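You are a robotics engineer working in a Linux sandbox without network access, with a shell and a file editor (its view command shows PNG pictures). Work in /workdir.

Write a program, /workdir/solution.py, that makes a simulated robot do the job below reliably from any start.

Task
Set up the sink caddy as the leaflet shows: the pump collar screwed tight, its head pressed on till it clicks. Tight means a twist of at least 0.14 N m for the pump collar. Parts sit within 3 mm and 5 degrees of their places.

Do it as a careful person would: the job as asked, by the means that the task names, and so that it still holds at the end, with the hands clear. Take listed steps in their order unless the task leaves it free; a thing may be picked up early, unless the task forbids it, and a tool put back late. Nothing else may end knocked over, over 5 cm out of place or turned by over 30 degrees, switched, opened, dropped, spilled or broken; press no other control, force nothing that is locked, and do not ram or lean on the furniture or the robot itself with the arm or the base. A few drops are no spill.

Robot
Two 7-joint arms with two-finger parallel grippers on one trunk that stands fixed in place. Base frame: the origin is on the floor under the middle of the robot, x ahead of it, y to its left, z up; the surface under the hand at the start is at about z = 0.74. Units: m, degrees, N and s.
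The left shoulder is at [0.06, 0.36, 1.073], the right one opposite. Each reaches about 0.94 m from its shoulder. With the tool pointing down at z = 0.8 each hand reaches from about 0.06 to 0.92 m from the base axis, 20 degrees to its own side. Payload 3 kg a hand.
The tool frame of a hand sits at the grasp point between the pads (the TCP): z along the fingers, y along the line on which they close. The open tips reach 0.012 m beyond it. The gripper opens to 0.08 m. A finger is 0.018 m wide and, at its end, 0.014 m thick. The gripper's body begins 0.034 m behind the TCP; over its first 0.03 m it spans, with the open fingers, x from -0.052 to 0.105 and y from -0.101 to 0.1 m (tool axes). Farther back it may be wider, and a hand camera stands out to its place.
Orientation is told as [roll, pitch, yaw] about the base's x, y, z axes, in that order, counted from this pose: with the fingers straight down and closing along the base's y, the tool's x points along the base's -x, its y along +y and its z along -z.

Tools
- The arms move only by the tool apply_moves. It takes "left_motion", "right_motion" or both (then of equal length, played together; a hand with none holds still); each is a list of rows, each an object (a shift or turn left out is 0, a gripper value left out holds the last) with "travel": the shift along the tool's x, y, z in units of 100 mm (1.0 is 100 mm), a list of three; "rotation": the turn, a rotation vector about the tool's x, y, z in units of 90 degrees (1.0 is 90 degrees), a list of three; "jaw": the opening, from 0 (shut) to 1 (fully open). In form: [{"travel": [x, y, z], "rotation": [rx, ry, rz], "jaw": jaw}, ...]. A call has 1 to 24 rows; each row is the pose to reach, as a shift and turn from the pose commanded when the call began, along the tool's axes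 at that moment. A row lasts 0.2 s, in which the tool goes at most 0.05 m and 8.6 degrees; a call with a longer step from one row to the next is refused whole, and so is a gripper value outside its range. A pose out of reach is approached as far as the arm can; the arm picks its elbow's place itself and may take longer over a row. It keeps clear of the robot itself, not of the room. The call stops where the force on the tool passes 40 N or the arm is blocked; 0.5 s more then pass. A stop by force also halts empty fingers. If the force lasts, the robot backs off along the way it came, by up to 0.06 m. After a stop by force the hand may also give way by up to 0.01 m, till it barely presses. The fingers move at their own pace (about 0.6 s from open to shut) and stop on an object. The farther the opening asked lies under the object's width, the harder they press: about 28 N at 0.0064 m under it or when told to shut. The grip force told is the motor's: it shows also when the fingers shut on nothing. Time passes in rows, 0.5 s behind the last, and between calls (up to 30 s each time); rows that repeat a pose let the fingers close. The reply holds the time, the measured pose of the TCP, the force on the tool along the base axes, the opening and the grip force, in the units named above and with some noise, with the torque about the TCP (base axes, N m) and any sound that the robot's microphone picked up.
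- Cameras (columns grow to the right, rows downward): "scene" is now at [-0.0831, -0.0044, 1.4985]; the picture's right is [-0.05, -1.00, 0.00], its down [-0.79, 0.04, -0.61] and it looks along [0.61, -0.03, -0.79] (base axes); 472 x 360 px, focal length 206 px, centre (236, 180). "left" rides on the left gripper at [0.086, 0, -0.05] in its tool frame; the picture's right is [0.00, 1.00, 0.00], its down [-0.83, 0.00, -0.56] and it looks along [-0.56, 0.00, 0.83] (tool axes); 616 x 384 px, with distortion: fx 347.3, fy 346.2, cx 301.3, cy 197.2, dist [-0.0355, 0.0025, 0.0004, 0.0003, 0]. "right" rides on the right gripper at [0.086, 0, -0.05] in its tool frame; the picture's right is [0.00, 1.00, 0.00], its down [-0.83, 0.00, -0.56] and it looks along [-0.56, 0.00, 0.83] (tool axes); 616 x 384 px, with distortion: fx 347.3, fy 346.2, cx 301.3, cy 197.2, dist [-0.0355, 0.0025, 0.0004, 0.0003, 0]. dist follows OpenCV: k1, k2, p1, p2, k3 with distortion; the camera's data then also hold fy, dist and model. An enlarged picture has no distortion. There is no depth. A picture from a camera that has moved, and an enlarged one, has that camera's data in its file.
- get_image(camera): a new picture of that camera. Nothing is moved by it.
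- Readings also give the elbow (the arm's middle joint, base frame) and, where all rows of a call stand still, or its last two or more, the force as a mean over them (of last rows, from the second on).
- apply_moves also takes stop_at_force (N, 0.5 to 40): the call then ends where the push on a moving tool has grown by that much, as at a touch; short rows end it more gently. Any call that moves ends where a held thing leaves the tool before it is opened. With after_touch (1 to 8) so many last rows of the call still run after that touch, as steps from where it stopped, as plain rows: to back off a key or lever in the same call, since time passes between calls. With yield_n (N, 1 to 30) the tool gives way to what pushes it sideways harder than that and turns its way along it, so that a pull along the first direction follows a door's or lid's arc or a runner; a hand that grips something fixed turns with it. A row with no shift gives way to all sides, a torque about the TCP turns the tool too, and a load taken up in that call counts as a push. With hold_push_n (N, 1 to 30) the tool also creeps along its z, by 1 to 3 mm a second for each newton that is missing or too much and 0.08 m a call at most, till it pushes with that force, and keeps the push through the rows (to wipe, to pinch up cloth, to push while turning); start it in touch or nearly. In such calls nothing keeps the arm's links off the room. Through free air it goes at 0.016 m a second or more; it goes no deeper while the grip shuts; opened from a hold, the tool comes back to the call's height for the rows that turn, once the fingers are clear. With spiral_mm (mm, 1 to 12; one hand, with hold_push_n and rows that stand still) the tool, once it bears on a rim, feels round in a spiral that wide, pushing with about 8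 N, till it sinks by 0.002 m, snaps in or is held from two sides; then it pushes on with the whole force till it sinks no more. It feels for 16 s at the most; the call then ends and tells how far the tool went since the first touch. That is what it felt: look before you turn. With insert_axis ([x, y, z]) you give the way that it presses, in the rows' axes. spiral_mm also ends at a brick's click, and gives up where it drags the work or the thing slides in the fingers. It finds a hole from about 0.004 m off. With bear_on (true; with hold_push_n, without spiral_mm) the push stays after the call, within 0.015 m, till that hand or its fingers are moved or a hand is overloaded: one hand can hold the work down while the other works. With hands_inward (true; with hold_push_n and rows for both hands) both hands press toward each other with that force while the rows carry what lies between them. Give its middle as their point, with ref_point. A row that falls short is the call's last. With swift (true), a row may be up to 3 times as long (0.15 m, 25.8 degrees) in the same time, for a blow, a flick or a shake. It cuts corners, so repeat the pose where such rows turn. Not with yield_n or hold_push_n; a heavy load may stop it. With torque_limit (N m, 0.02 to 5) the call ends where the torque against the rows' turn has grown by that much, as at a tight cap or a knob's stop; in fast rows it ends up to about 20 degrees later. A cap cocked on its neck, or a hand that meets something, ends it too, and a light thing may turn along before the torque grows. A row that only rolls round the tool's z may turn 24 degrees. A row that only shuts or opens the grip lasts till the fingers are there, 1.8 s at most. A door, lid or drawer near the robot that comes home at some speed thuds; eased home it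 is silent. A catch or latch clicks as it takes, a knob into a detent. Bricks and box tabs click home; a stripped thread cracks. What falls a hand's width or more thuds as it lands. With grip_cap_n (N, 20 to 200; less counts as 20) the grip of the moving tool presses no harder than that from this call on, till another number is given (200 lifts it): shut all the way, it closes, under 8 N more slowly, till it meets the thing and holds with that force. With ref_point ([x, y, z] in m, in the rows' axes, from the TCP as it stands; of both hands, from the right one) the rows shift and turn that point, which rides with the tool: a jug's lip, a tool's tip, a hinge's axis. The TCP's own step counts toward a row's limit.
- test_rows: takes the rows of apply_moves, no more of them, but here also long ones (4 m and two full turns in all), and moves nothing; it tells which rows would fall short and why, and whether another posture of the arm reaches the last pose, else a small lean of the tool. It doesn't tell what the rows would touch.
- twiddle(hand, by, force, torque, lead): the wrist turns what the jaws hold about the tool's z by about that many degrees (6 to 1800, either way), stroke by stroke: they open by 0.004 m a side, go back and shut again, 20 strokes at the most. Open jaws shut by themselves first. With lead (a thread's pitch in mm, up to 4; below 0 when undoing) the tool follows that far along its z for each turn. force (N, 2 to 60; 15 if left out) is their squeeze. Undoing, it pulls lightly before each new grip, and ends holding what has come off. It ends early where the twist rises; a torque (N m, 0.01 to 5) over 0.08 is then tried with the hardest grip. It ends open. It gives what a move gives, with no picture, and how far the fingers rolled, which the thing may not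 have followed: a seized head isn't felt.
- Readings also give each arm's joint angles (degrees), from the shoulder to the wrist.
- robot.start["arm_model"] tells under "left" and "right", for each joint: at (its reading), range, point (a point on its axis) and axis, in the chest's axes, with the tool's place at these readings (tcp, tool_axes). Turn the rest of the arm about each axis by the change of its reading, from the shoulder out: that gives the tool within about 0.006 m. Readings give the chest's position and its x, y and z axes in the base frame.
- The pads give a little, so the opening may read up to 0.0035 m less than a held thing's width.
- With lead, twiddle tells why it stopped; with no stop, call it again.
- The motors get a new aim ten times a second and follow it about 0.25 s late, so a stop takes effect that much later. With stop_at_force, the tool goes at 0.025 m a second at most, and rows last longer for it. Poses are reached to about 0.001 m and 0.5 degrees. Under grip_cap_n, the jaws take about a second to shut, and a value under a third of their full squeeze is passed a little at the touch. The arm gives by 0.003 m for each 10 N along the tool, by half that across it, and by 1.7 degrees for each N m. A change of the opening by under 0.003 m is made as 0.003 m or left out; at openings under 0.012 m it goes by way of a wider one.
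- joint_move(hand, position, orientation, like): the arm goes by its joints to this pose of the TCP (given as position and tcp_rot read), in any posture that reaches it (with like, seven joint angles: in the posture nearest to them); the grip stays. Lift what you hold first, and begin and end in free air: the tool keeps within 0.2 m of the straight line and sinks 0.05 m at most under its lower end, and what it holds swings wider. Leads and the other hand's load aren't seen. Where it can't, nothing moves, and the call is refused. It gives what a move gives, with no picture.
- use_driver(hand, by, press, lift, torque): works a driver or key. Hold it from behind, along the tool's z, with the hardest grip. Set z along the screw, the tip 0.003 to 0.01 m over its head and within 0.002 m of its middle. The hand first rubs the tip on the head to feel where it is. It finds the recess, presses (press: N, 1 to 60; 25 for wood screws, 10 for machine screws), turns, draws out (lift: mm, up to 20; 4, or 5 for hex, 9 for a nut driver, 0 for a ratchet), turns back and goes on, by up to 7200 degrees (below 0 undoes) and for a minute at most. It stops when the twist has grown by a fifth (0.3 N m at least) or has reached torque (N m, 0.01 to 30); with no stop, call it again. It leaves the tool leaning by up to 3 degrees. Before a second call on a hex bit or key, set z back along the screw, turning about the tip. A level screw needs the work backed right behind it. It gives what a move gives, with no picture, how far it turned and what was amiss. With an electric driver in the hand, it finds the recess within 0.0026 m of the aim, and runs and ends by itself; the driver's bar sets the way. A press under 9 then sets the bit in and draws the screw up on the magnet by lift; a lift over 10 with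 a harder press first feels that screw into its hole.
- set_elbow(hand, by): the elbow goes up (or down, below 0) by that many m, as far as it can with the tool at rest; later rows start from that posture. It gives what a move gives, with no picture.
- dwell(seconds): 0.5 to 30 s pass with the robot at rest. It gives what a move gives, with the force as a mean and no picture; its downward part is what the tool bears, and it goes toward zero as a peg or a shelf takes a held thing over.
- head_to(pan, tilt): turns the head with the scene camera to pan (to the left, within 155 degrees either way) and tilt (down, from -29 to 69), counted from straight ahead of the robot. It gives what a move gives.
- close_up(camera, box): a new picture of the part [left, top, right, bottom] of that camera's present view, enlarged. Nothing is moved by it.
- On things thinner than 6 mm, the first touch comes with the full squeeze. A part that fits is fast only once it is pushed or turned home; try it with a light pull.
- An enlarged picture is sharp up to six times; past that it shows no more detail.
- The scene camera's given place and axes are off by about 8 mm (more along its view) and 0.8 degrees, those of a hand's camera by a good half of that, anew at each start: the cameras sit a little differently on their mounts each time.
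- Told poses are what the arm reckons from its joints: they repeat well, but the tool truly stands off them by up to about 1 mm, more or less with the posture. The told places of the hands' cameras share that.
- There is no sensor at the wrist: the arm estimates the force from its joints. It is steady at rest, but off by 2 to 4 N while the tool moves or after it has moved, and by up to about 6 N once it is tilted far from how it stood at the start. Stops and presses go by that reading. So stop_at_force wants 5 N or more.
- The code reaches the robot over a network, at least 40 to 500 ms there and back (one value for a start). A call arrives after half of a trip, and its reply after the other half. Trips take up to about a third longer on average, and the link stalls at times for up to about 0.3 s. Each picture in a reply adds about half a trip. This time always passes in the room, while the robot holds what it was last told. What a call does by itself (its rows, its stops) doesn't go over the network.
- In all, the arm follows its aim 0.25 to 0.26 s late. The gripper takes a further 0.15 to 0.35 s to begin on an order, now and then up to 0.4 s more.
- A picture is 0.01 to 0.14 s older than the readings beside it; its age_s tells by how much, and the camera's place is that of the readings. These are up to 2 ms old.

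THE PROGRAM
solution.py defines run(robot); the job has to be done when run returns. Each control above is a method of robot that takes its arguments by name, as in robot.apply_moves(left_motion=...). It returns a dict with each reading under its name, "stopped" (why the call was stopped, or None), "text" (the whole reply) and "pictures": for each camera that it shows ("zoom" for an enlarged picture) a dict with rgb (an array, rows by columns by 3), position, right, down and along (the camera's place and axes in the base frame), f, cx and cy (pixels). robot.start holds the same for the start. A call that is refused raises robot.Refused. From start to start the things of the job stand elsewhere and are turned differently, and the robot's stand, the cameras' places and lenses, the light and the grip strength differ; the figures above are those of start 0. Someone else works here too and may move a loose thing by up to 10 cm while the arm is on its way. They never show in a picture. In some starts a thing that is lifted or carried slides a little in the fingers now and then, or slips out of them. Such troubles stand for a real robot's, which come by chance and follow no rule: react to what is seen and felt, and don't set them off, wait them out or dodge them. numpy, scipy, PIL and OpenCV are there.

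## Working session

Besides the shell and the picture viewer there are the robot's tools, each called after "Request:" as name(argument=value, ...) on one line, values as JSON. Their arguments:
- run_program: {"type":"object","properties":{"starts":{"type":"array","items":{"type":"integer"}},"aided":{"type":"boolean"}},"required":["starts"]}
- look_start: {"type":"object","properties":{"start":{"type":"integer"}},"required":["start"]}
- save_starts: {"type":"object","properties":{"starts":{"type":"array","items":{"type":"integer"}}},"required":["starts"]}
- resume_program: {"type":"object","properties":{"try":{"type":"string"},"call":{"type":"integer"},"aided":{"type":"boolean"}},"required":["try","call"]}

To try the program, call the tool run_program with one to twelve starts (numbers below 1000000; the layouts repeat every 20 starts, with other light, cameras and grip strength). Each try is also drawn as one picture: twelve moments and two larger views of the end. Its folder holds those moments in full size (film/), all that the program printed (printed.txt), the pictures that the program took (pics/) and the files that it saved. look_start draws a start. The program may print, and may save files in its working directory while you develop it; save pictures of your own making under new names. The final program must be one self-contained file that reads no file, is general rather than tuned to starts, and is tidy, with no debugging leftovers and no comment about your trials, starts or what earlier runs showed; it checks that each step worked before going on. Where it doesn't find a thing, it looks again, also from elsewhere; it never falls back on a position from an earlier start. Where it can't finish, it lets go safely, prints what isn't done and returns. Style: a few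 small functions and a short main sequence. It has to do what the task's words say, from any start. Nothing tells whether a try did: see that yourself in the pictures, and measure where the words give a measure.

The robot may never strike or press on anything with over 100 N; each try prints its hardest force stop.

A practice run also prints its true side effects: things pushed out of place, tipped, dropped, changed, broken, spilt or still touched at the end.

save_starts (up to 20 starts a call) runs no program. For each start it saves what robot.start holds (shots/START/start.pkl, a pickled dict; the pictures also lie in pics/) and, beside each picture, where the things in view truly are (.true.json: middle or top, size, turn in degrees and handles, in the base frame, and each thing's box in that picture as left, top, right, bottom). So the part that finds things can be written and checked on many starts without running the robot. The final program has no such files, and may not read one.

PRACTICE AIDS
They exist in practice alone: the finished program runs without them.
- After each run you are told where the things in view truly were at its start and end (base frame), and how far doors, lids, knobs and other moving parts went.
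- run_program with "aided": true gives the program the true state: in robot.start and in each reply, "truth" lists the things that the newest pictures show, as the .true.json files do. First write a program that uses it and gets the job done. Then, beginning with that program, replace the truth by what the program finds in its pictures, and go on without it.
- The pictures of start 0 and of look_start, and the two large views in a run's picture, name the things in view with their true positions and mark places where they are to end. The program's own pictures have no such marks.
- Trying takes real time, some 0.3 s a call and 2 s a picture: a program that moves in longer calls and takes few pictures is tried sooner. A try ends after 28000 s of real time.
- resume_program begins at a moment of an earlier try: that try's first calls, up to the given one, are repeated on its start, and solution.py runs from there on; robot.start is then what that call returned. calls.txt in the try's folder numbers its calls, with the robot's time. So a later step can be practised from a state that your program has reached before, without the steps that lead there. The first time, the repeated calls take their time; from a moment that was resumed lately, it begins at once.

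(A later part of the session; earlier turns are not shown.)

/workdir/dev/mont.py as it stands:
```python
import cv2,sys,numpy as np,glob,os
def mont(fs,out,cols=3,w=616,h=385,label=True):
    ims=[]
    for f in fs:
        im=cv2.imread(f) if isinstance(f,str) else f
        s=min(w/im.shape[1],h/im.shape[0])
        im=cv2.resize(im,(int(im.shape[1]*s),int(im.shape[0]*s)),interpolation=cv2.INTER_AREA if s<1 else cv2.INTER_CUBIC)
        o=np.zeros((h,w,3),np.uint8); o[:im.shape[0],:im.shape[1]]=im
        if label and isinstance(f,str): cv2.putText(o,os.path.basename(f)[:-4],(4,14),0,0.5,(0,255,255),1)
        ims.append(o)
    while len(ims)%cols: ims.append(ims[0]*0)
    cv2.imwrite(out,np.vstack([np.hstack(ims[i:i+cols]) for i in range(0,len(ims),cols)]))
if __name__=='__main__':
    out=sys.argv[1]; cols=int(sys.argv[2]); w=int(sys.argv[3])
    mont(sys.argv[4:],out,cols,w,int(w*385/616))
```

```bash
cd /workdir; sed -n 519,560p runs/025_start55/log.txt | cut -c8-190; echo; sed -n 453,464p runs/025_start50/log.txt | cut -c8-190; echo;  sed -n 580,740p runs/025_start59/log.txt | cut -c8-170 | grep -v "joint\|fit caddy"
```

```text
#560 PLAN scourer right w 68 tilt 15/15 insert  1s
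#561     apply r 1 jaw  p [0.3002, -0.4999, 1.1502] F [-2.1, 1.0, 1.0] w 0.08 0.1  
#562     joint r 0   p [0.449, -0.3505, 0.8799] F [-2.5, -0.6, 2.6] w 0.08 0.1  
#565   fit scourer 190-190 0.81 d [0.3, -0.2, 0.2] [-0.1, 0.3, -0.1] at [0.4313, -0.3506, 0.7853] lean 0.3
#566     apply r 2   p [0.4446, -0.3507, 0.8608] F [-1.4, -0.3, 2.4] w 0.08 0.1  
#567     apply r 2  {'stop_at_force': 8} p [0.4314, -0.3509, 0.8124] F [-1.9, 1.4, 1.9] w 0.08 0.1  
#568     apply r 1 jaw  p [0.4318, -0.3508, 0.8137] F [-0.9, 0.1, 8.9] w 0.0464 13.3  
#570     apply r 5   p [0.4304, -0.3501, 0.8881] F [-0.3, 1.5, 0.1] w 0.0432 7.2  
#570          off [-1.0, 0.5, 0.8] [0.0, 0.1, 0.2]
#573   fit scourer 191-192 0.88 d [-0.2, 0.3, -1.0] [0.4, -0.9, 0.0] at [0.4306, -0.3502, 0.859] lean 0.6
#574     joint r 0   p [0.4305, -0.2257, 0.9037] F [-1.3, -1.4, 0.5] w 0.0432 7.2  
#575     joint r 0   p [0.5361, -0.1629, 0.9123] F [-2.6, 2.2, 1.7] w 0.0432 7.3  
#579     joint l 0   p [0.4103, 0.184, 1.1356] F [0.3, 1.6, 0.2] w 0.016 0.0  
#580     joint l 0   p [0.2501, -0.1048, 1.0063] F [-0.7, 0.6, 0.1] w 0.016 0.1  
#583   fit caddy 193-196 0.74 d [0.8, -0.1, 0.2] [-0.0, -0.0, 0.1] at [0.5476, -0.1641, 0.7573] lean 0.1
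#583   fit scourer 193-196 0.72 d [0.2, 0.3, 1.4] [0.4, 0.1, 0.9] at [0.536, -0.1631, 0.8851] lean 0.6
#584     apply r 2  {'stop_at_force': 10} p [0.5362, -0.1635, 0.8726] F [-0.6, -0.4, 1.4] w 0.0432 7.7  
#585     joint r 0   p [0.5362, -0.1635, 0.8729] F [-0.7, -0.3, 1.5] w 0.0432 8.0  
#589     joint l 0   p [0.2582, -0.1063, 0.9849] F [-2.1, -0.6, -0.7] w 0.016 0.0  
#593     joint l 0   p [0.4426, -0.0196, 0.9432] F [-2.7, -0.8, -1.2] w 0.016 0.1  
#596   fit caddy 197-202 0.73 d [-0.0, 0.3, -0.0] [-0.0, -0.0, -0.1] at [0.5476, -0.1638, 0.7573] lean 0.1
#596   fit scourer 197-202 0.75 d [-0.2, 0.2, 0.2] [-0.3, -0.0, 0.0] at [0.5364, -0.163, 0.8456] lean 0.4
#597     joint r 0   p [0.5364, -0.1634, 0.8727] F [-1.9, -0.3, 1.1] w 0.0432 7.7  
#598     apply r 5  {'stop_at_force': 6} p [0.5368, -0.1638, 0.8651] F [-2.1, 1.2, 1.3] w 0.0432 7.6  
#599     apply r 7  {'stop_at_force': 6} p [0.5368, -0.1644, 0.8375] F [-2.5, 0.6, 2.0] w 0.0432 7.8  
#600     apply r 7  {'stop_at_force': 6} p [0.5369, -0.1635, 0.8321] F [-0.6, 1.0, 1.0] w 0.0432 7.4  the force on the tool changed by as much as was asked 
#600 short scourer 0.7
#606   fit caddy 203-206 0.72 d [-0.1, -0.4, 0.2] [-0.0, -0.0, -0.0] at [0.5475, -0.1642, 0.7575] lean 0.1
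#606   fit scourer 203-206 0.77 d [0.2, -0.2, -0.3] [-0.3, -0.1, -0.2] at [0.537, -0.163, 0.8046] lean 0.3
#606 home scourer True [-0.5, 0.5, 0.2] [0.1, -0.3, -0.3]
#607     apply r 1 jaw  p [0.5364, -0.1636, 0.8321] F [-0.3, 1.0, -0.4] w 0.08 0.0  
#608     apply r 5   p [0.5354, -0.1831, 0.8986] F [-1.3, 1.8, -0.9] w 0.08 0.0  
#612     joint l 0   p [0.3414, -0.0297, 1.0171] F [-1.6, 0.0, -1.8] w 0.016 0.1  
#616     joint l 0   p [0.439, 0.0206, 1.1278] F [-3.0, -0.9, 0.6] w 0.016 0.1  
#617     joint l 0   p [0.5748, -0.0329, 1.0449] F [-0.3, 0.2, -0.9] w 0.016 0.1  
#618     joint l 0   p [0.6224, -0.0336, 0.93] F [-0.5, 0.4, 0.3] w 0.016 0.0  
#621   fit scourer 207-212 0.77 d [-1.4, -3.2, -0.0] [0.7, 0.0, 0.2] at [0.5357, -0.1662, 0.8046] lean 0.4
#621   fit caddy 207-212 0.73 d [-0.0, 0.0, -0.0] [0.0, 0.0, 0.0] at [0.5475, -0.1642, 0.7575] lean 0.1
#621   fit scourer 207-212 0.77 d [-0.9, -2.8, 0.1] [0.4, -0.1, -0.1] at [0.5357, -0.1662, 0.8046] lean 0.4
#621   fit caddy 207-212 0.73 d [-0.0, 0.0, -0.0] [0.0, 0.0, 0.0] at [0.5475, -0.1642, 0.7575] lean 0.1
#621 HOME scourer False [2.8, -0.7, 0.1] [0.0, 0.4, -0.1]
#621 TROUBLE the scourer did not stay in its place

#484 PLAN head right w 25 tilt 50/43 insert  51s
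#485     apply r 1 jaw  p [0.2996, -0.5, 1.1506] F [1.8, 1.1, 0.8] w 0.038 0.0  
#486     joint r 0   p [0.52, -0.3411, 1.0637] F [-1.0, 0.7, 0.2] w 0.038 0.0  
#487     joint r 0   p [0.42, 0.0918, 0.8238] F [-2.7, 2.7, -0.9] w 0.038 0.1  
#490   fit head 162-162 0.61 d [-1.0, 0.0, -0.0] [-0.2, -0.3, 0.1] at [0.4886, 0.0937, 0.7625] lean 91.7
#491     apply r 2   p [0.4331, 0.0881, 0.8109] F [-3.6, 2.2, -0.7] w 0.038 0.0  
#492     apply r 2  {'stop_at_force': 8} p [0.471, 0.0802, 0.7787] F [-4.0, 2.5, -1.2] w 0.038 0.1  
#493     apply r 1 jaw  p [0.471, 0.0802, 0.7787] F [-3.6, 1.1, 0.0] w 0.0 21.7  
#495     apply r 1 jaw  p [0.471, 0.0802, 0.7788] F [-3.6, 1.1, 0.0] w 0.038 0.0  
#496     apply r 5   p [0.4185, 0.0918, 0.8236] F [-1.7, 1.9, -1.3] w 0.038 0.2  
#496 TROUBLE the fingers did not get the head
#496 STOCK ['head']

#647 HOME cup True [-0.2, 0.4, -0.2] [0.1, 0.1, 0.0]
#651 PLAN brush left w 42 tilt 0/60 set down [0.531, 0.4525] 16s
#652     apply l 1 jaw  p [0.3005, 0.3797, 1.1801] F [-0.5, -0.8, -0.1] w 0.0551 0.1  
#657   fit brush 216-216 0.57 d [-0.1, -0.2, 0.3] [0.0, -0.1, 0.1] at [0.7924, 0.0979, 0.7623] lean 89.5
#658     apply l 2   p [0.7884, 0.0976, 0.8126] F [-0.5, -0.7, 0.2] w 0.0551 0.1  
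#659     apply l 2  {'stop_at_force': 8} p [0.7888, 0.0976, 0.7626] F [0.4, 0.1, 0.9] w 0.0551 0.0  
#660     apply l 1 jaw  p [0.7887, 0.0981, 0.7626] F [0.3, -1.3, -0.7] w 0.0412 42.6  
#662     apply l 5   p [0.7885, 0.0981, 0.8378] F [-0.2, -1.1, -0.5] w 0.0412 43.2  
#665   fit brush 217-218 0.63 d [1.9, 0.3, 1.7] [0.2, -2.2, 0.9] at [0.7944, 0.0984, 0.8392] lean 87.3
#672   fit brush 219-220 0.57 d [-0.1, 0.7, -0.2] [1.8, -0.0, -0.0] at [0.5316, 0.4727, 0.831] lean 26.1
#672   fit brush 219-220 0.37 d [-0.0, 1.0, -2.6] [-1.4, 0.5, 0.1] at [0.5316, 0.487, 0.8316] lean 12.7
#672   fit brush 219-220 0.20 d [-0.0, -0.6, -0.2] [-0.0, 0.0, -0.0] at [0.5316, 0.4658, 0.8171] lean 6.9
#673     apply l 5  {'stop_at_force': 6} p [0.5311, 0.4688, 0.8187] F [-1.1, 0.8, 2.7] w 0.0412 42.8  
#674     apply l 9  {'stop_at_force': 6} p [0.5309, 0.4686, 0.7841] F [-1.1, 0.1, 3.3] w 0.0412 43.3  
#675     apply l 7  {'stop_at_force': 6} p [0.5308, 0.4687, 0.7809] F [-2.5, 0.7, 3.6] w 0.0412 43.2  the force on the tool changed by as much as was asked 
#675 short brush 2.6
#676     apply l 1 jaw  p [0.5308, 0.4688, 0.7809] F [-2.5, 0.6, 4.0] w 0.0554 0.1  
#677     apply l 5   p [0.5307, 0.4109, 0.8198] F [-0.3, 1.4, 0.9] w 0.0554 0.1  
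#677 SURE brush
#685   fit brush 221-224 0.15 d [1.3, 1.2, -0.1] [-0.9, 0.9, -0.6] at [0.5325, 0.4726, 0.7834] lean 30.8
#685   fit brush 221-224 0.56 d [-1.8, -0.3, 1.1] [1.1, 0.2, 1.7] at [0.5346, 0.5054, 0.762] lean 89.5
#685   fit brush 221-224 0.24 d [0.1, 0.4, -0.1] [-0.2, -2.2, -0.8] at [0.5107, 0.4829, 0.761] lean 94.3
#685   fit brush 221-224 0.20 d [-0.8, -0.5, -0.1] [-0.1, 1.6, -0.7] at [0.5543, 0.48, 0.7612] lean 92.5
#685   fit brush 221-224 0.16 d [0.5, -0.3, -0.3] [-1.1, -0.5, 0.2] at [0.5331, 0.4723, 0.7831] lean 31.9
#685   find brush 0.56 [0.5346, 0.5054, 0.762] lean 89
#693   fit brush 225-228 0.60 d [0.3, -0.4, 0.9] [-0.3, -0.7, -0.5] at [0.5349, 0.5051, 0.7629] lean 89.8
#693   fit brush 225-228 0.26 d [-0.4, -0.3, -0.2] [-0.4, 3.3, -2.5] at [0.5223, 0.4819, 0.7625] lean 91.5
#693   fit brush 225-228 0.23 d [-0.2, 1.3, -0.1] [3.4, 0.4, 0.4] at [0.5352, 0.4818, 0.7803] lean 10.3
#693   fit brush 225-228 0.24 d [0.4, 1.1, -0.2] [0.6, 1.2, 0.2] at [0.5374, 0.482, 0.7806] lean 9.8
#693   fit brush 225-228 0.60 d [-0.0, -0.1, 0.3] [0.1, -0.7, 0.0] at [0.5349, 0.505, 0.7632] lean 89.7
#693   find brush 0.60 [0.5349, 0.505, 0.7632] lean 90
#695 PLAN brush left w 42 tilt 0/60 set down [0.531, 0.4525] 12s
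#696     apply l 1 jaw  p [0.3006, 0.38, 1.1805] F [-0.3, 0.5, 1.7] w 0.0554 0.0  
#701   fit brush 230-230 0.66 d [-0.3, 1.2, -0.2] [-0.3, -0.0, 0.1] at [0.5346, 0.5062, 0.763] lean 90.1
#702     apply l 2   p [0.535, 0.5028, 0.8132] F [-1.4, -0.9, 2.3] w 0.0554 0.0  
#703     apply l 2  {'stop_at_force': 8} p [0.535, 0.5033, 0.7629] F [-0.1, -0.7, 0.8] w 0.0554 0.0  
#704     apply l 1 jaw  p [0.535, 0.5033, 0.7629] F [-0.2, -0.7, 0.7] w 0.0412 43.3  
#706     apply l 5   p [0.535, 0.5033, 0.8379] F [0.0, -2.0, -1.9] w 0.0412 42.9  
#709   fit brush 231-232 0.65 d [-0.0, 1.7, 0.1] [2.3, 0.2, -0.5] at [0.5345, 0.5078, 0.838] lean 87.8
#714   fit brush 233-234 0.57 d [-0.0, 0.8, 0.1] [2.9, 0.2, 0.0] at [0.5315, 0.4727, 0.8299] lean 24.6
#714   fit brush 233-234 0.54 d [0.1, 1.5, -2.5] [-1.1, 0.1, 0.0] at [0.5316, 0.4882, 0.8266] lean 10.5
#714   fit brush 233-234 0.25 d [0.0, -0.0, -0.4] [1.2, 0.3, -0.1] at [0.5315, 0.4827, 0.8407] lean 3.9
#715     apply l 5  {'stop_at_force': 6} p [0.5316, 0.4682, 0.8184] F [-1.6, 0.0, 2.0] w 0.0412 42.4  
#716     apply l 9  {'stop_at_force': 6} p [0.5308, 0.4686, 0.7857] F [-0.3, 0.2, 2.3] w 0.0412 43.0  
#717     apply l 7  {'stop_at_force': 6} p [0.5308, 0.4684, 0.7822] F [-1.5, -0.1, 2.6] w 0.0412 42.8  the force on the tool changed by as much as was asked 
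#717 short brush 2.6
#718     apply l 1 jaw  p [0.5308, 0.4684, 0.7822] F [-1.4, -0.2, 2.8] w 0.0551 0.1  
#719     apply l 5   p [0.5312, 0.4111, 0.823] F [-2.5, 0.6, 0.5] w 0.0551 0.0  
#719 SURE brush
#727   fit brush 235-238 0.13 d [1.9, 1.6, -0.1] [0.2, -2.6, 1.6] at [0.5325, 0.4733, 0.7834] lean 29.8
#727   fit brush 235-238 0.58 d [-0.1, -0.3, 0.2] [-0.4, 0.1, 0.7] at [0.5348, 0.51, 0.7616] lean 90.2
#727   fit brush 235-238 0.22 d [0.0, 0.4, -1.0] [0.6, -0.8, -1.2] at [0.5607, 0.4859, 0.7604] lean 89.3
#727   fit brush 235-238 0.14 d [0.1, 0.8, -0.2] [0.3, 0.1, 0.1] at [0.5327, 0.4741, 0.7832] lean 29.5
#727   find brush 0.58 [0.5348, 0.51, 0.7616] lean 90
#735   fit brush 239-242 0.58 d [-0.8, -0.1, 0.5] [0.6, -0.0, 0.3] at [0.5341, 0.5098, 0.7621] lean 89.6
#735   fit brush 239-242 0.58 d [-0.1, -0.1, 0.6] [0.6, -0.0, -0.0] at [0.534, 0.5099, 0.762] lean 89.6
#735   fit brush 239-242 0.27 d [1.1, -2.2, -0.3] [-0.3, -0.2, 0.6] at [0.5514, 0.4894, 0.7616] lean 89.3
#735   fit brush 239-242 0.58 d [-0.0, -0.1, 0.2] [-0.0, -0.1, 0.0] at [0.534, 0.5097, 0.7623] lean 89.7
#735   find brush 0.58 [0.534, 0.5099, 0.762] lean 90
#736 PLAN brush left w 42 tilt 0/30 set down [0.5807, 0.07] 15s
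#737     apply l 1 jaw  p [0.3005, 0.3799, 1.1799] F [1.6, -0.6, 0.2] w 0.0551 0.1  
#742   fit brush 244-244 0.60 d [-0.2, 0.2, 0.2] [-0.1, -0.0, -0.9] at [0.5338, 0.5101, 0.7621] lean 89.7
#743     apply l 2   p [0.5339, 0.507, 0.8126] F [-0.5, -1.0, 1.0] w 0.0551 0.0  
#744     apply l 2  {'stop_at_force': 8} p [0.5346, 0.5066, 0.7621] F [-0.6, -0.1, 1.4] w 0.0551 0.1  
#745     apply l 1 jaw  p [0.5347, 0.5067, 0.7623] F [-0.4, -0.1, 1.4] w 0.0412 42.7  
#747     apply l 5   p [0.5343, 0.5073, 0.8372] F [-1.5, -1.4, -0.1] w 0.0412 42.5  
#750   fit brush 245-246 0.62 d [0.1, -0.2, 0.0] [-1.7, -0.3, 0.7] at [0.5335, 0.5102, 0.8369] lean 91.5
#755   fit brush 247-248 0.75 d [-0.1, -0.0, 0.0] [0.0, -0.1, 0.1] at [0.6136, 0.07, 0.8347] lean 61.7
#756     apply l 5  {'stop_at_force': 6} p [0.6108, 0.0697, 0.826] F [-1.3, 0.2, 1.2] w 0.0412 42.8  
#757     apply l 9  {'stop_at_force': 6} p [0.6113, 0.0698, 0.7938] F [-0.5, -2.5, 0.1] w 0.0412 43.3  
#758     apply l 7  {'stop_at_force': 6} p [0.6115, 0.0695, 0.7888] F [-1.5, -1.6, 0.1] w 0.0412 42.8  the force on the tool changed by as much as was asked 
#758 short brush 0.8
#759     apply l 1 jaw  p [0.6115, 0.0695, 0.7888] F [-1.5, -1.6, 0.0] w 0.0551 0.0  
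#760     apply l 5   p [0.5748, 0.0705, 0.8481] F [-0.4, -1.5, -0.2] w 0.0551 0.0  
#760 SURE brush
#768   fit brush 249-252 0.16 d [1.9, -0.3, 0.2] [0.2, 1.1, -0.6] at [0.6162, 0.0695, 0.7898] lean 61.2
#768   fit brush 249-252 0.66 d [0.4, -0.8, 1.2] [1.0, -0.1, -0.6] at [0.6308, 0.0652, 0.7746] lean 89.8
#768   fit brush 249-252 0.23 d [-1.6, 0.3, -0.3] [0.9, 0.0, -0.6] at [0.6082, 0.086, 0.776] lean 84.9
#768   fit brush 249-252 0.24 d [-0.7, -0.1, 0.6] [0.2, 1.1, 0.0] at [0.5816, 0.0646, 0.774] lean 88.7
#768   fit brush 249-252 0.16 d [0.9, 0.1, -0.1] [-0.4, -1.1, 0.8] at [0.6171, 0.0696, 0.7897] lean 60.1
#768   find brush 0.66 [0.6308, 0.0652, 0.7746] lean 90
#776   fit brush 253-256 0.61 d [0.3, 0.1, -0.3] [0.6, -0.1, 0.1] at [0.6311, 0.0653, 0.7743] lean 89.7
#778 PLAN brush right w 42 tilt 15/60 set down [0.5557, -0.43] 17s
#779     apply r 1 jaw  p [0.3005, -0.4994, 1.15] F [-0.3, -0.9, 0.4] w 0.0554 0.1  
#785   fit brush 258-258 0.67 d [-0.1, 0.4, 0.2] [0.0, -0.4, -0.3] at [0.6309, 0.0656, 0.7745] lean 89.3
#786     apply r 2   p [0.614, 0.065, 0.8228] F [-0.6, -0.2, -0.1] w 0.0554 0.2  
#787     apply r 2  {'stop_at_force': 8} p [0.6279, 0.0653, 0.7744] F [0.5, -0.6, 0.7] w 0.0554 0.1  
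#788     apply r 1 jaw  p [0.6279, 0.0652, 0.7741] F [0.4, -0.7, 0.8] w 0.0418 43.2  
#790     apply r 5   p [0.6277, 0.0652, 0.8498] F [1.0, -1.0, -0.7] w 0.0418 42.3  
#793   fit brush 259-260 0.59 d [0.4, -0.2, 0.4] [-0.1, -0.2, 0.2] at [0.6311, 0.0654, 0.8506] lean 89.1
#793   fit brush 259-260 0.48 d [0.3, 0.1, 1.0] [0.2, 0.1, -0.2] at [0.6391, 0.0658, 0.835] lean 44.4
#793   fit brush 259-260 0.30 d [3.5, -0.0, 3.1] [0.5, -3.2, -0.4] at [0.629, 0.0655, 0.8251] lean 38.1
#800   fit brush 261-262 0.56 d [0.1, 0.1, -0.1] [-0.0, -0.3, -0.0] at [0.5292, -0.4295, 0.8278] lean 45.0
#800   fit brush 261-262 0.31 d [-0.2, -0.1, -0.8] [0.2, -1.1, 0.0] at [0.5167, -0.4298, 0.8418] lean 2.2
#800   fit brush 261-262 0.27 d [0.2, -0.1, 0.4] [-0.0, -0.4, -0.0] at [0.5074, -0.4298, 0.8236] lean 2.9
#801     apply r 5  {'stop_at_force': 6} p [0.531, -0.4296, 0.8182] F [0.6, 0.1, -0.8] w 0.0415 42.7  
#802     apply r 9  {'stop_at_force': 6} p [0.5306, -0.4295, 0.7852] F [0.4, 0.5, -0.9] w 0.0415 43.0  
#803     apply r 7  {'stop_at_force': 6} p [0.5306, -0.4294, 0.7799] F [0.3, 0.1, 0.1] w 0.0415 42.4  the force on the tool changed by as much as was asked 
#803 short brush 0.9
#804     apply r 1 jaw  p [0.5306, -0.4294, 0.7798] F [0.5, 0.1, -0.1] w 0.0545 0.1  
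#805     apply r 5   p [0.5907, -0.4291, 0.8144] F [-0.2, -0.9, -1.1] w 0.0545 0.1  
#805 SURE brush
#813   fit brush 263-266 0.15 d [1.3, -0.3, 0.0] [-0.6, -0.6, -0.5] at [0.5302, -0.4298, 0.7819] lean 45.6
#813   fit brush 263-266 0.65 d [-0.5, 0.2, 1.4] [-0.3, 1.4, -0.5] at [0.4976, -0.4313, 0.7627] lean 89.8
#813   fit brush 263-266 0.08 d [-0.2, 0.0, -0.0] [0.4, 0.3, -0.4] at [0.4389, -0.106, 0.7611] lean 97.4
#813   fit brush 263-266 0.22 d [-1.6, -0.4, -0.2] [-0.9, -0.4, 0.1] at [0.5269, -0.065, 0.7935] lean 7.1
#813   fit brush 263-266 0.14 d [1.0, 0.1, -0.1] [0.3, -1.8, 0.5] at [0.5312, -0.4297, 0.7818] lean 47.5
#813   find brush 0.65 [0.4976, -0.4313, 0.7627] lean 90
#821   fit brush 267-270 0.62 d [0.0, -0.2, 0.2] [-0.9, 0.1, 0.1] at [0.4976, -0.4315, 0.7629] lean 89.6
#822 PLAN brush right w 30 tilt 30/60 insert  2s
#823     apply r 1 jaw  p [0.2998, -0.5008, 1.1498] F [0.7, 0.0, -0.2] w 0.0426 0.0  
```

```bash
cd /workdir; grep -n "find brush\|fit brush" runs/025_start59/log.txt | head -12 | cut -c1-150; grep -n "N " runs/025_start59/calls.txt | head -3; cat runs/025_start59/printed.txt; sed -n 285,398p runs/025_start59/log.txt | cut -c8-190 | grep -v "joint\|fit caddy"
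```

```text
89: 103.8 #55   fit brush 0-14 0.48 d [0.1, 0.1, -0.2] [-0.3, 2.5, -0.5] at [0.7927, 0.098, 0.7628] lean 89.6
90: 103.8 #55   fit brush 0-14 0.10 d [0.5, -0.9, -0.3] [2.4, 0.5, -0.3] at [0.8523, -0.0388, 0.7798] lean 5.1
91: 103.8 #55   fit brush 0-14 0.10 d [-0.3, -0.2, -0.0] [0.0, -0.0, 1.3] at [0.852, -0.039, 0.778] lean 0.0
92: 103.8 #55   fit brush 0-14 0.10 d [0.3, -2.4, -0.1] [-0.9, 1.0, -0.0] at [0.8525, -0.0221, 0.7793] lean 5.1
93: 103.8 #55   fit brush 0-14 0.11 d [0.6, -0.2, 0.0] [-0.0, 0.0, 0.4] at [0.853, -0.0223, 0.778] lean 0.0
94: 103.8 #55   fit brush 0-14 0.12 d [1.1, 0.9, -0.3] [1.2, -1.8, 0.2] at [0.6314, -0.2552, 0.7967] lean 2.2
95: 103.8 #55   fit brush 0-14 0.11 d [-0.0, -0.6, 0.0] [0.0, 0.0, -0.2] at [0.6313, -0.2558, 0.792] lean 0.0
96: 103.8 #55   find brush 0.48 [0.7927, 0.098, 0.7628] lean 90
121: 177.6 #84   fit brush 23-26 0.58 d [-0.2, 0.2, -0.7] [-0.4, -0.0, -0.0] at [0.7925, 0.0982, 0.7621] lean 89.7
122: 177.6 #84   fit brush 23-26 0.57 d [0.7, 0.3, 0.1] [-0.5, 0.5, -1.6] at [0.7925, 0.0981, 0.7618] lean 89.7
123: 177.6 #84   fit brush 23-26 0.18 d [-0.7, 0.5, -0.2] [0.5, 0.3, 0.4] at [0.8051, 0.1188, 0.761] lean 90.5
124: 177.6 #84   fit brush 23-26 0.57 d [0.0, -0.0, -0.2] [-0.5, -0.1, -0.0] at [0.7926, 0.0982, 0.762] lean 89.6
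the head sits badly in the hand
#283 PLAN head right w 25 tilt 0/0 insert  7s
#284     apply r 1 jaw  p [0.3003, -0.4998, 1.1496] F [-0.2, 0.7, -0.9] w 0.0377 0.0  
#289   fit head 95-95 0.73 d [0.9, 0.6, 0.1] [0.1, -0.1, -0.1] at [0.5535, 0.0656, 0.7632] lean 0.1
#290     apply r 2   p [0.5469, 0.0537, 0.8159] F [0.4, -0.4, 0.1] w 0.0377 0.0  
#291     apply r 2  {'stop_at_force': 8} p [0.5471, 0.0536, 0.766] F [0.4, 0.2, 1.7] w 0.0377 0.1  
#292     apply r 1 jaw  p [0.5471, 0.0535, 0.766] F [0.6, -0.2, 2.0] w 0.0246 43.4  
#294     apply r 5   p [0.5465, 0.053, 0.8412] F [0.3, 0.3, -0.6] w 0.0246 43.3  
#294          off [-1.1, -0.8, 0.1] [0.1, 0.2, 0.2]
#297   fit head 96-97 0.75 d [1.1, 2.2, 1.6] [3.5, -1.8, -0.2] at [0.554, 0.0674, 0.8397] lean 4.1
#308   fit collar 98-101 0.74 d [0.3, 0.3, -0.1] [-0.2, 0.3, 0.0] at [0.605, -0.0979, 0.8259] lean 0.1
#308   fit head 98-101 0.54 d [1.8, 0.1, 0.7] [-0.2, -0.9, -0.7] at [0.5903, -0.1, 0.9395] lean 3.3
#308   fit collar 98-101 0.74 d [0.3, 0.3, 0.0] [-0.2, 0.3, 0.0] at [0.605, -0.0978, 0.826] lean 0.1
#308   fit head 98-101 0.59 d [0.9, 0.1, -2.2] [-0.0, -2.4, -0.2] at [0.5915, -0.0997, 0.9378] lean 1.3
#308   fit collar 98-101 0.74 d [0.3, 0.3, -0.0] [-0.2, 0.3, 0.0] at [0.605, -0.0978, 0.8259] lean 0.1
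#308   fit head 98-101 0.64 d [0.4, 0.3, 1.3] [-1.2, 3.5, 0.8] at [0.6048, -0.0974, 0.9546] lean 16.7
#308 TROUBLE the head sits badly in the hand
#311   fit head 102-103 0.81 d [-0.1, 0.1, -0.0] [-0.1, -0.2, 0.3] at [0.6047, -0.0974, 0.9546] lean 16.6
#311 SURE caddy
#321 PLAN head right w 25 tilt 0/16 insert  10s
#329   fit collar 108-111 0.74 d [0.6, 0.4, 0.3] [-0.1, -0.1, 0.0] at [0.6048, -0.098, 0.8256] lean 0.2
#329   fit head 108-111 0.24 d [-0.6, -0.1, 1.8] [0.0, -0.5, 0.1] at [0.5909, -0.1001, 0.9382] lean 0.5
#329   fit collar 108-111 0.74 d [0.6, 0.4, 0.3] [-0.1, -0.1, 0.0] at [0.6048, -0.0979, 0.8256] lean 0.2
#329   fit head 108-111 0.20 d [-0.3, -0.1, 0.3] [0.4, -1.0, 0.1] at [0.6022, -0.0983, 0.9309] lean 49.1
#329   fit collar 108-111 0.74 d [0.6, 0.4, 0.3] [-0.1, -0.1, 0.0] at [0.6048, -0.0979, 0.8256] lean 0.2
#329   fit head 108-111 0.50 d [-0.6, -0.1, 0.3] [0.1, -0.5, 0.1] at [0.5831, -0.101, 0.9191] lean 18.5
#330     apply r 3  {'stop_at_force': 10} p [0.6044, -0.0981, 0.8959] F [-0.3, -1.1, 0.2] w 0.0244 44.0  
#345   fit collar 112-117 0.71 d [0.2, 0.2, 0.1] [-0.0, 0.1, 0.0] at [0.605, -0.0978, 0.8257] lean 0.1
#345   fit head 112-117 0.60 d [-1.6, -0.6, -1.2] [-0.3, 3.1, 0.3] at [0.5904, -0.1003, 0.8952] lean 3.1
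#345   fit collar 112-117 0.69 d [0.2, 0.2, 0.1] [-0.1, 0.1, 0.0] at [0.605, -0.0978, 0.8257] lean 0.0
#345   fit head 112-117 0.57 d [-0.4, -0.4, -0.6] [1.0, -2.6, -0.2] at [0.5859, -0.1011, 0.8979] lean 6.3
#345   fit collar 112-117 0.71 d [0.2, 0.1, 0.1] [-0.0, 0.2, 0.0] at [0.605, -0.0978, 0.8257] lean 0.0
#345   fit head 112-117 0.51 d [-0.7, -0.2, -0.1] [0.4, -0.1, 0.3] at [0.5953, -0.0993, 0.894] lean 8.8
#347     apply r 2  {'stop_at_force': 6} p [0.6065, -0.0972, 0.8955] F [0.7, 0.6, -0.2] w 0.0244 42.6  
#348     apply r 7  {'stop_at_force': 6} p [0.6067, -0.0975, 0.8926] F [1.4, 0.4, -0.9] w 0.0244 42.4  the force on the tool changed by as much as was asked 
#348 short head 3.0
#349     apply r 6  {'hold_push_n': 12} p [0.6071, -0.0974, 0.8887] F [-0.7, -1.7, 12.5] w 0.0244 42.9  
#355   fit collar 118-121 0.75 d [0.9, 0.6, 0.2] [-0.2, 0.3, -0.0] at [0.606, -0.0972, 0.826] lean 0.3
#355   fit head 118-121 0.67 d [0.8, -0.1, -0.6] [0.8, -1.7, -0.5] at [0.5936, -0.0991, 0.8869] lean 2.3
#355 home head True [0.0, 0.3, -1.9] [2.1, 0.8, -0.6]
#356     apply r 1 jaw  p [0.607, -0.0973, 0.8886] F [1.9, 0.2, 0.4] w 0.0383 0.1  
#357     apply r 5   p [0.6052, -0.0987, 0.9524] F [0.9, -0.3, -1.4] w 0.0383 0.0  
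#357          off [-0.5, 0.0, -6.3] [-0.3, 0.3, -0.0]
#370   fit head 122-127 0.64 d [-1.7, -0.4, -0.3] [0.1, -0.1, -0.1] at [0.5919, -0.0995, 0.8866] lean 2.4
#370   fit collar 122-127 0.54 d [-0.0, -0.0, 0.0] [0.0, -0.0, 0.0] at [0.606, -0.0972, 0.826] lean 0.3
#370   fit head 122-127 0.63 d [-1.5, -0.4, -1.6] [0.5, -0.2, -0.7] at [0.5917, -0.0996, 0.8871] lean 0.5
#370   fit collar 122-127 0.55 d [-0.0, -0.0, 0.0] [0.0, -0.0, 0.0] at [0.606, -0.0972, 0.826] lean 0.3
#370 HOME head True [0.1, -1.4, -2.2] [2.3, 0.8, -0.7]
#374     apply r 1 jaw  p [0.2999, -0.4998, 1.1499] F [0.5, -0.6, -0.3] w 0.0 30.1  
#379   fit head 129-129 0.77 d [0.4, 0.1, 0.1] [0.3, -0.1, -0.5] at [0.5923, -0.0994, 0.8867] lean 2.7
#380     apply r 1   p [0.6045, -0.099, 0.9643] F [0.1, -0.3, 0.3] w 0.0 29.9  
#381     apply r 2  {'stop_at_force': 8} p [0.6046, -0.0987, 0.9147] F [0.8, 0.3, 0.6] w 0.0 30.0  
#382     apply r 24  {'stop_at_force': 28} p [0.6053, -0.0974, 0.9053] F [-0.3, 0.2, 1.9] w 0.0 30.1  the force on the tool changed by as much as was asked {'heard': 'snap'}
#383     apply r 2   p [0.6034, -0.0986, 0.9142] F [0.3, -0.4, -1.9] w 0.0 30.4  
#384     apply r 5   p [0.6041, -0.0992, 0.9794] F [0.2, 0.3, -0.1] w 0.0 30.0  
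#384          off [-0.3, -1.0, -0.8] [-0.1, -0.1, -0.0]
#399   fit head 130-135 0.53 d [-0.3, 0.3, -3.1] [1.9, 2.4, -0.3] at [0.5916, -0.0992, 0.8835] lean 3.0
#399   fit collar 130-135 0.54 d [-0.0, -0.0, -0.0] [0.0, -0.0, 0.0] at [0.606, -0.0972, 0.826] lean 0.3
#399   fit head 130-135 0.61 d [-1.2, -0.1, 0.5] [0.2, 1.9, -0.2] at [0.592, -0.0993, 0.8828] lean 1.9
#399   fit collar 130-135 0.54 d [-0.0, -0.0, -0.0] [0.0, -0.0, 0.0] at [0.606, -0.0972, 0.826] lean 0.3
#399 HOME head True [-0.1, -1.2, 0.5] [-1.9, 0.5, -0.2]
```

```bash
cd /workdir; python3 dev/mont.py m.png 3 520 runs/025_start50/o16[0-6].jpg; sed -n 430,453p runs/025_start50/log.txt | cut -c8-150;  sed -n 490,520p runs/025_start50/log.txt | cut -c8-150
```

```text
#464   fit cup 147-153 0.72 d [-0.0, 0.1, 0.1] [-0.0, -0.0, 6.0] at [0.5169, 0.4131, 0.7711] lean 0.0
#464   fit grid 147-153 0.63 d [0.2, -0.1, 0.3] [0.3, 0.2, 0.2] at [0.3931, 0.2808, 0.7612] lean 0.4
#464   fit grid 147-153 0.63 d [-0.0, 0.1, 0.1] [0.0, 0.0, -0.0] at [0.3931, 0.2809, 0.7611] lean 0.0
#464   fit brush 147-153 0.51 d [0.4, -0.7, 0.8] [-0.7, 0.2, -0.4] at [0.4503, -0.0052, 0.7789] lean 0.7
#464   fit brush 147-153 0.50 d [-0.0, -0.0, 0.2] [-0.0, 0.0, -8.4] at [0.4502, -0.0052, 0.7782] lean 0.0
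#465     joint r 0   p [0.4804, -0.3648, 1.1949] F [-1.5, -0.2, 1.1] w 0.0 18.9  
#466     joint r 0   p [0.3002, -0.5, 1.1506] F [2.1, 0.1, 0.4] w 0.0 19.3  
#467     joint l 0   p [0.4395, 0.0921, 0.9521] F [-0.8, 0.8, -0.5] w 0.0 20.9  
#470     joint l 0   p [0.4993, 0.2669, 1.0235] F [-1.9, 0.4, 0.5] w 0.0 21.1  
#473     joint l 0   p [0.6017, 0.0087, 1.0241] F [-1.0, 1.7, -0.1] w 0.0 20.8  
#475   fit head 147-156 0.36 d [0.9, -0.4, -0.4] [0.4, -1.1, -1.8] at [0.4901, 0.095, 0.7618] lean 91.4
#475   fit head 147-156 0.19 d [-1.2, -1.0, -0.3] [-2.0, -0.9, 1.2] at [0.5397, -0.0299, 0.8876] lean 2.2
#475   find head 0.36 [0.4901, 0.095, 0.7618] lean 91
#475 SURE head
#476     joint l 0   p [0.6338, 0.065, 1.0084] F [-1.7, -0.5, 0.7] w 0.0 21.1  
#480     joint l 0   p [0.5172, 0.2442, 1.0085] F [-1.2, 0.7, 1.4] w 0.0 20.8  
#483   fit head 157-160 0.52 d [-0.7, -1.2, 0.3] [0.2, -1.9, -1.1] at [0.4894, 0.0938, 0.762] lean 93.1
#483   fit head 157-160 0.51 d [-0.1, -0.2, -0.4] [-1.7, -0.2, -3.4] at [0.4896, 0.0937, 0.7625] lean 91.3
#483   fit head 157-160 0.37 d [0.1, -0.3, -0.4] [-0.3, 0.4, -0.2] at [0.4885, 0.0967, 0.7647] lean 174.8
#483   fit head 157-160 0.52 d [0.0, -0.2, 0.3] [-0.5, -1.3, 0.4] at [0.4894, 0.0936, 0.7623] lean 94.4
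#483   find head 0.51 [0.4896, 0.0937, 0.7625] lean 91
#484     joint l 0   p [0.3002, 0.3805, 1.18] F [-2.3, 0.2, 0.7] w 0.0 21.1  
#484 STOCK done
#484 PLAN head right w 25 tilt 50/43 insert  51s
#522     joint r 0   p [0.4702, -0.3637, 1.2021] F [-0.9, 1.2, 2.2] w 0.038 0.1  
#523     joint r 0   p [0.3012, -0.4994, 1.15] F [-0.2, 1.1, -0.3] w 0.038 0.0  
#524     joint l 0   p [0.4647, 0.1095, 0.9515] F [-2.9, -0.2, 0.2] w 0.0 21.0  
#527     joint l 0   p [0.5037, 0.0527, 0.9492] F [-2.5, 0.2, 1.1] w 0.0 21.3  
#530     joint l 0   p [0.5842, 0.2318, 1.0239] F [-1.8, 1.5, 1.1] w 0.0 21.1  
#532   fit head 163-172 0.40 d [1.3, 1.1, -0.6] [2.4, 1.7, -1.6] at [0.4865, 0.0877, 0.7612] lean 86.7
#532   fit head 163-172 0.29 d [-0.6, 0.2, -0.1] [1.7, -2.2, 1.4] at [0.4843, 0.0868, 0.7657] lean 174.3
#532   fit head 163-172 0.16 d [-1.5, -0.7, 0.2] [0.7, 0.6, -1.4] at [0.5394, -0.0295, 0.8881] lean 1.0
#532   fit head 163-172 0.13 d [0.7, 1.5, 0.1] [0.0, 0.0, 1.1] at [0.4893, 0.0951, 0.7626] lean 91.7
#532   find head 0.40 [0.4865, 0.0877, 0.7612] lean 87
#532 SURE head
#533     joint l 0   p [0.6361, 0.1116, 1.009] F [-0.4, 1.0, -0.2] w 0.0 21.2  
#537     joint l 0   p [0.4587, 0.2332, 1.0096] F [-0.3, 0.3, 0.4] w 0.0 20.9  
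#540   fit head 173-176 0.55 d [0.4, 0.0, -0.2] [-1.1, 0.5, -1.4] at [0.4869, 0.0877, 0.761] lean 85.6
#540   fit head 173-176 0.53 d [-1.5, 1.1, -0.8] [4.6, 0.5, 0.7] at [0.4856, 0.0875, 0.7618] lean 82.8
#540   fit head 173-176 0.37 d [-0.1, 1.4, -0.1] [-1.0, 0.1, 0.6] at [0.4846, 0.0875, 0.764] lean 173.3
#540   fit head 173-176 0.56 d [-0.0, -0.1, -0.1] [-0.4, -0.1, 0.1] at [0.4868, 0.0877, 0.7608] lean 85.4
#540   find head 0.53 [0.4856, 0.0875, 0.7618] lean 83
#541     joint l 0   p [0.2998, 0.3795, 1.18] F [0.1, 2.2, 1.1] w 0.0 21.6  
#541 STOCK done
#541 PLAN head left w 55 tilt 10/75 insert  50s
#542     apply l 1 jaw  p [0.2999, 0.3795, 1.18] F [0.1, 2.1, 1.0] w 0.0681 0.1  
#543     joint l 0   p [0.4739, 0.2796, 1.0556] F [-1.0, 1.6, 1.2] w 0.0681 0.0  
#544     joint l 0   p [0.4676, 0.0836, 0.842] F [0.3, 1.6, 1.4] w 0.0681 0.1  
#547   fit head 178-178 0.69 d [0.2, 0.0, -0.0] [0.2, -0.2, 0.0] at [0.4858, 0.0875, 0.7617] lean 83.1
#548     apply l 2   p [0.4702, 0.0846, 0.8219] F [0.3, -1.9, 2.6] w 0.0681 0.0  
#549     apply l 2  {'stop_at_force': 8} p [0.4795, 0.0863, 0.7724] F [-2.3, 1.0, 0.3] w 0.0681 0.0  
#550     apply l 1 jaw  p [0.4793, 0.0862, 0.7726] F [-0.4, 0.3, 0.2] w 0.053 27.4  
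#552     apply l 5   p [0.4788, 0.0859, 0.847] F [0.0, 0.9, -0.6] w 0.053 27.4  
#555   fit head 179-180 0.72 d [-0.8, -1.0, -1.2] [-0.7, 0.0, -0.7] at [0.4844, 0.0863, 0.835] lean 82.6
#556     joint l 0   p [0.4596, -0.0014, 0.927] F [-1.1, 0.3, 0.1] w 0.053 26.9  
```

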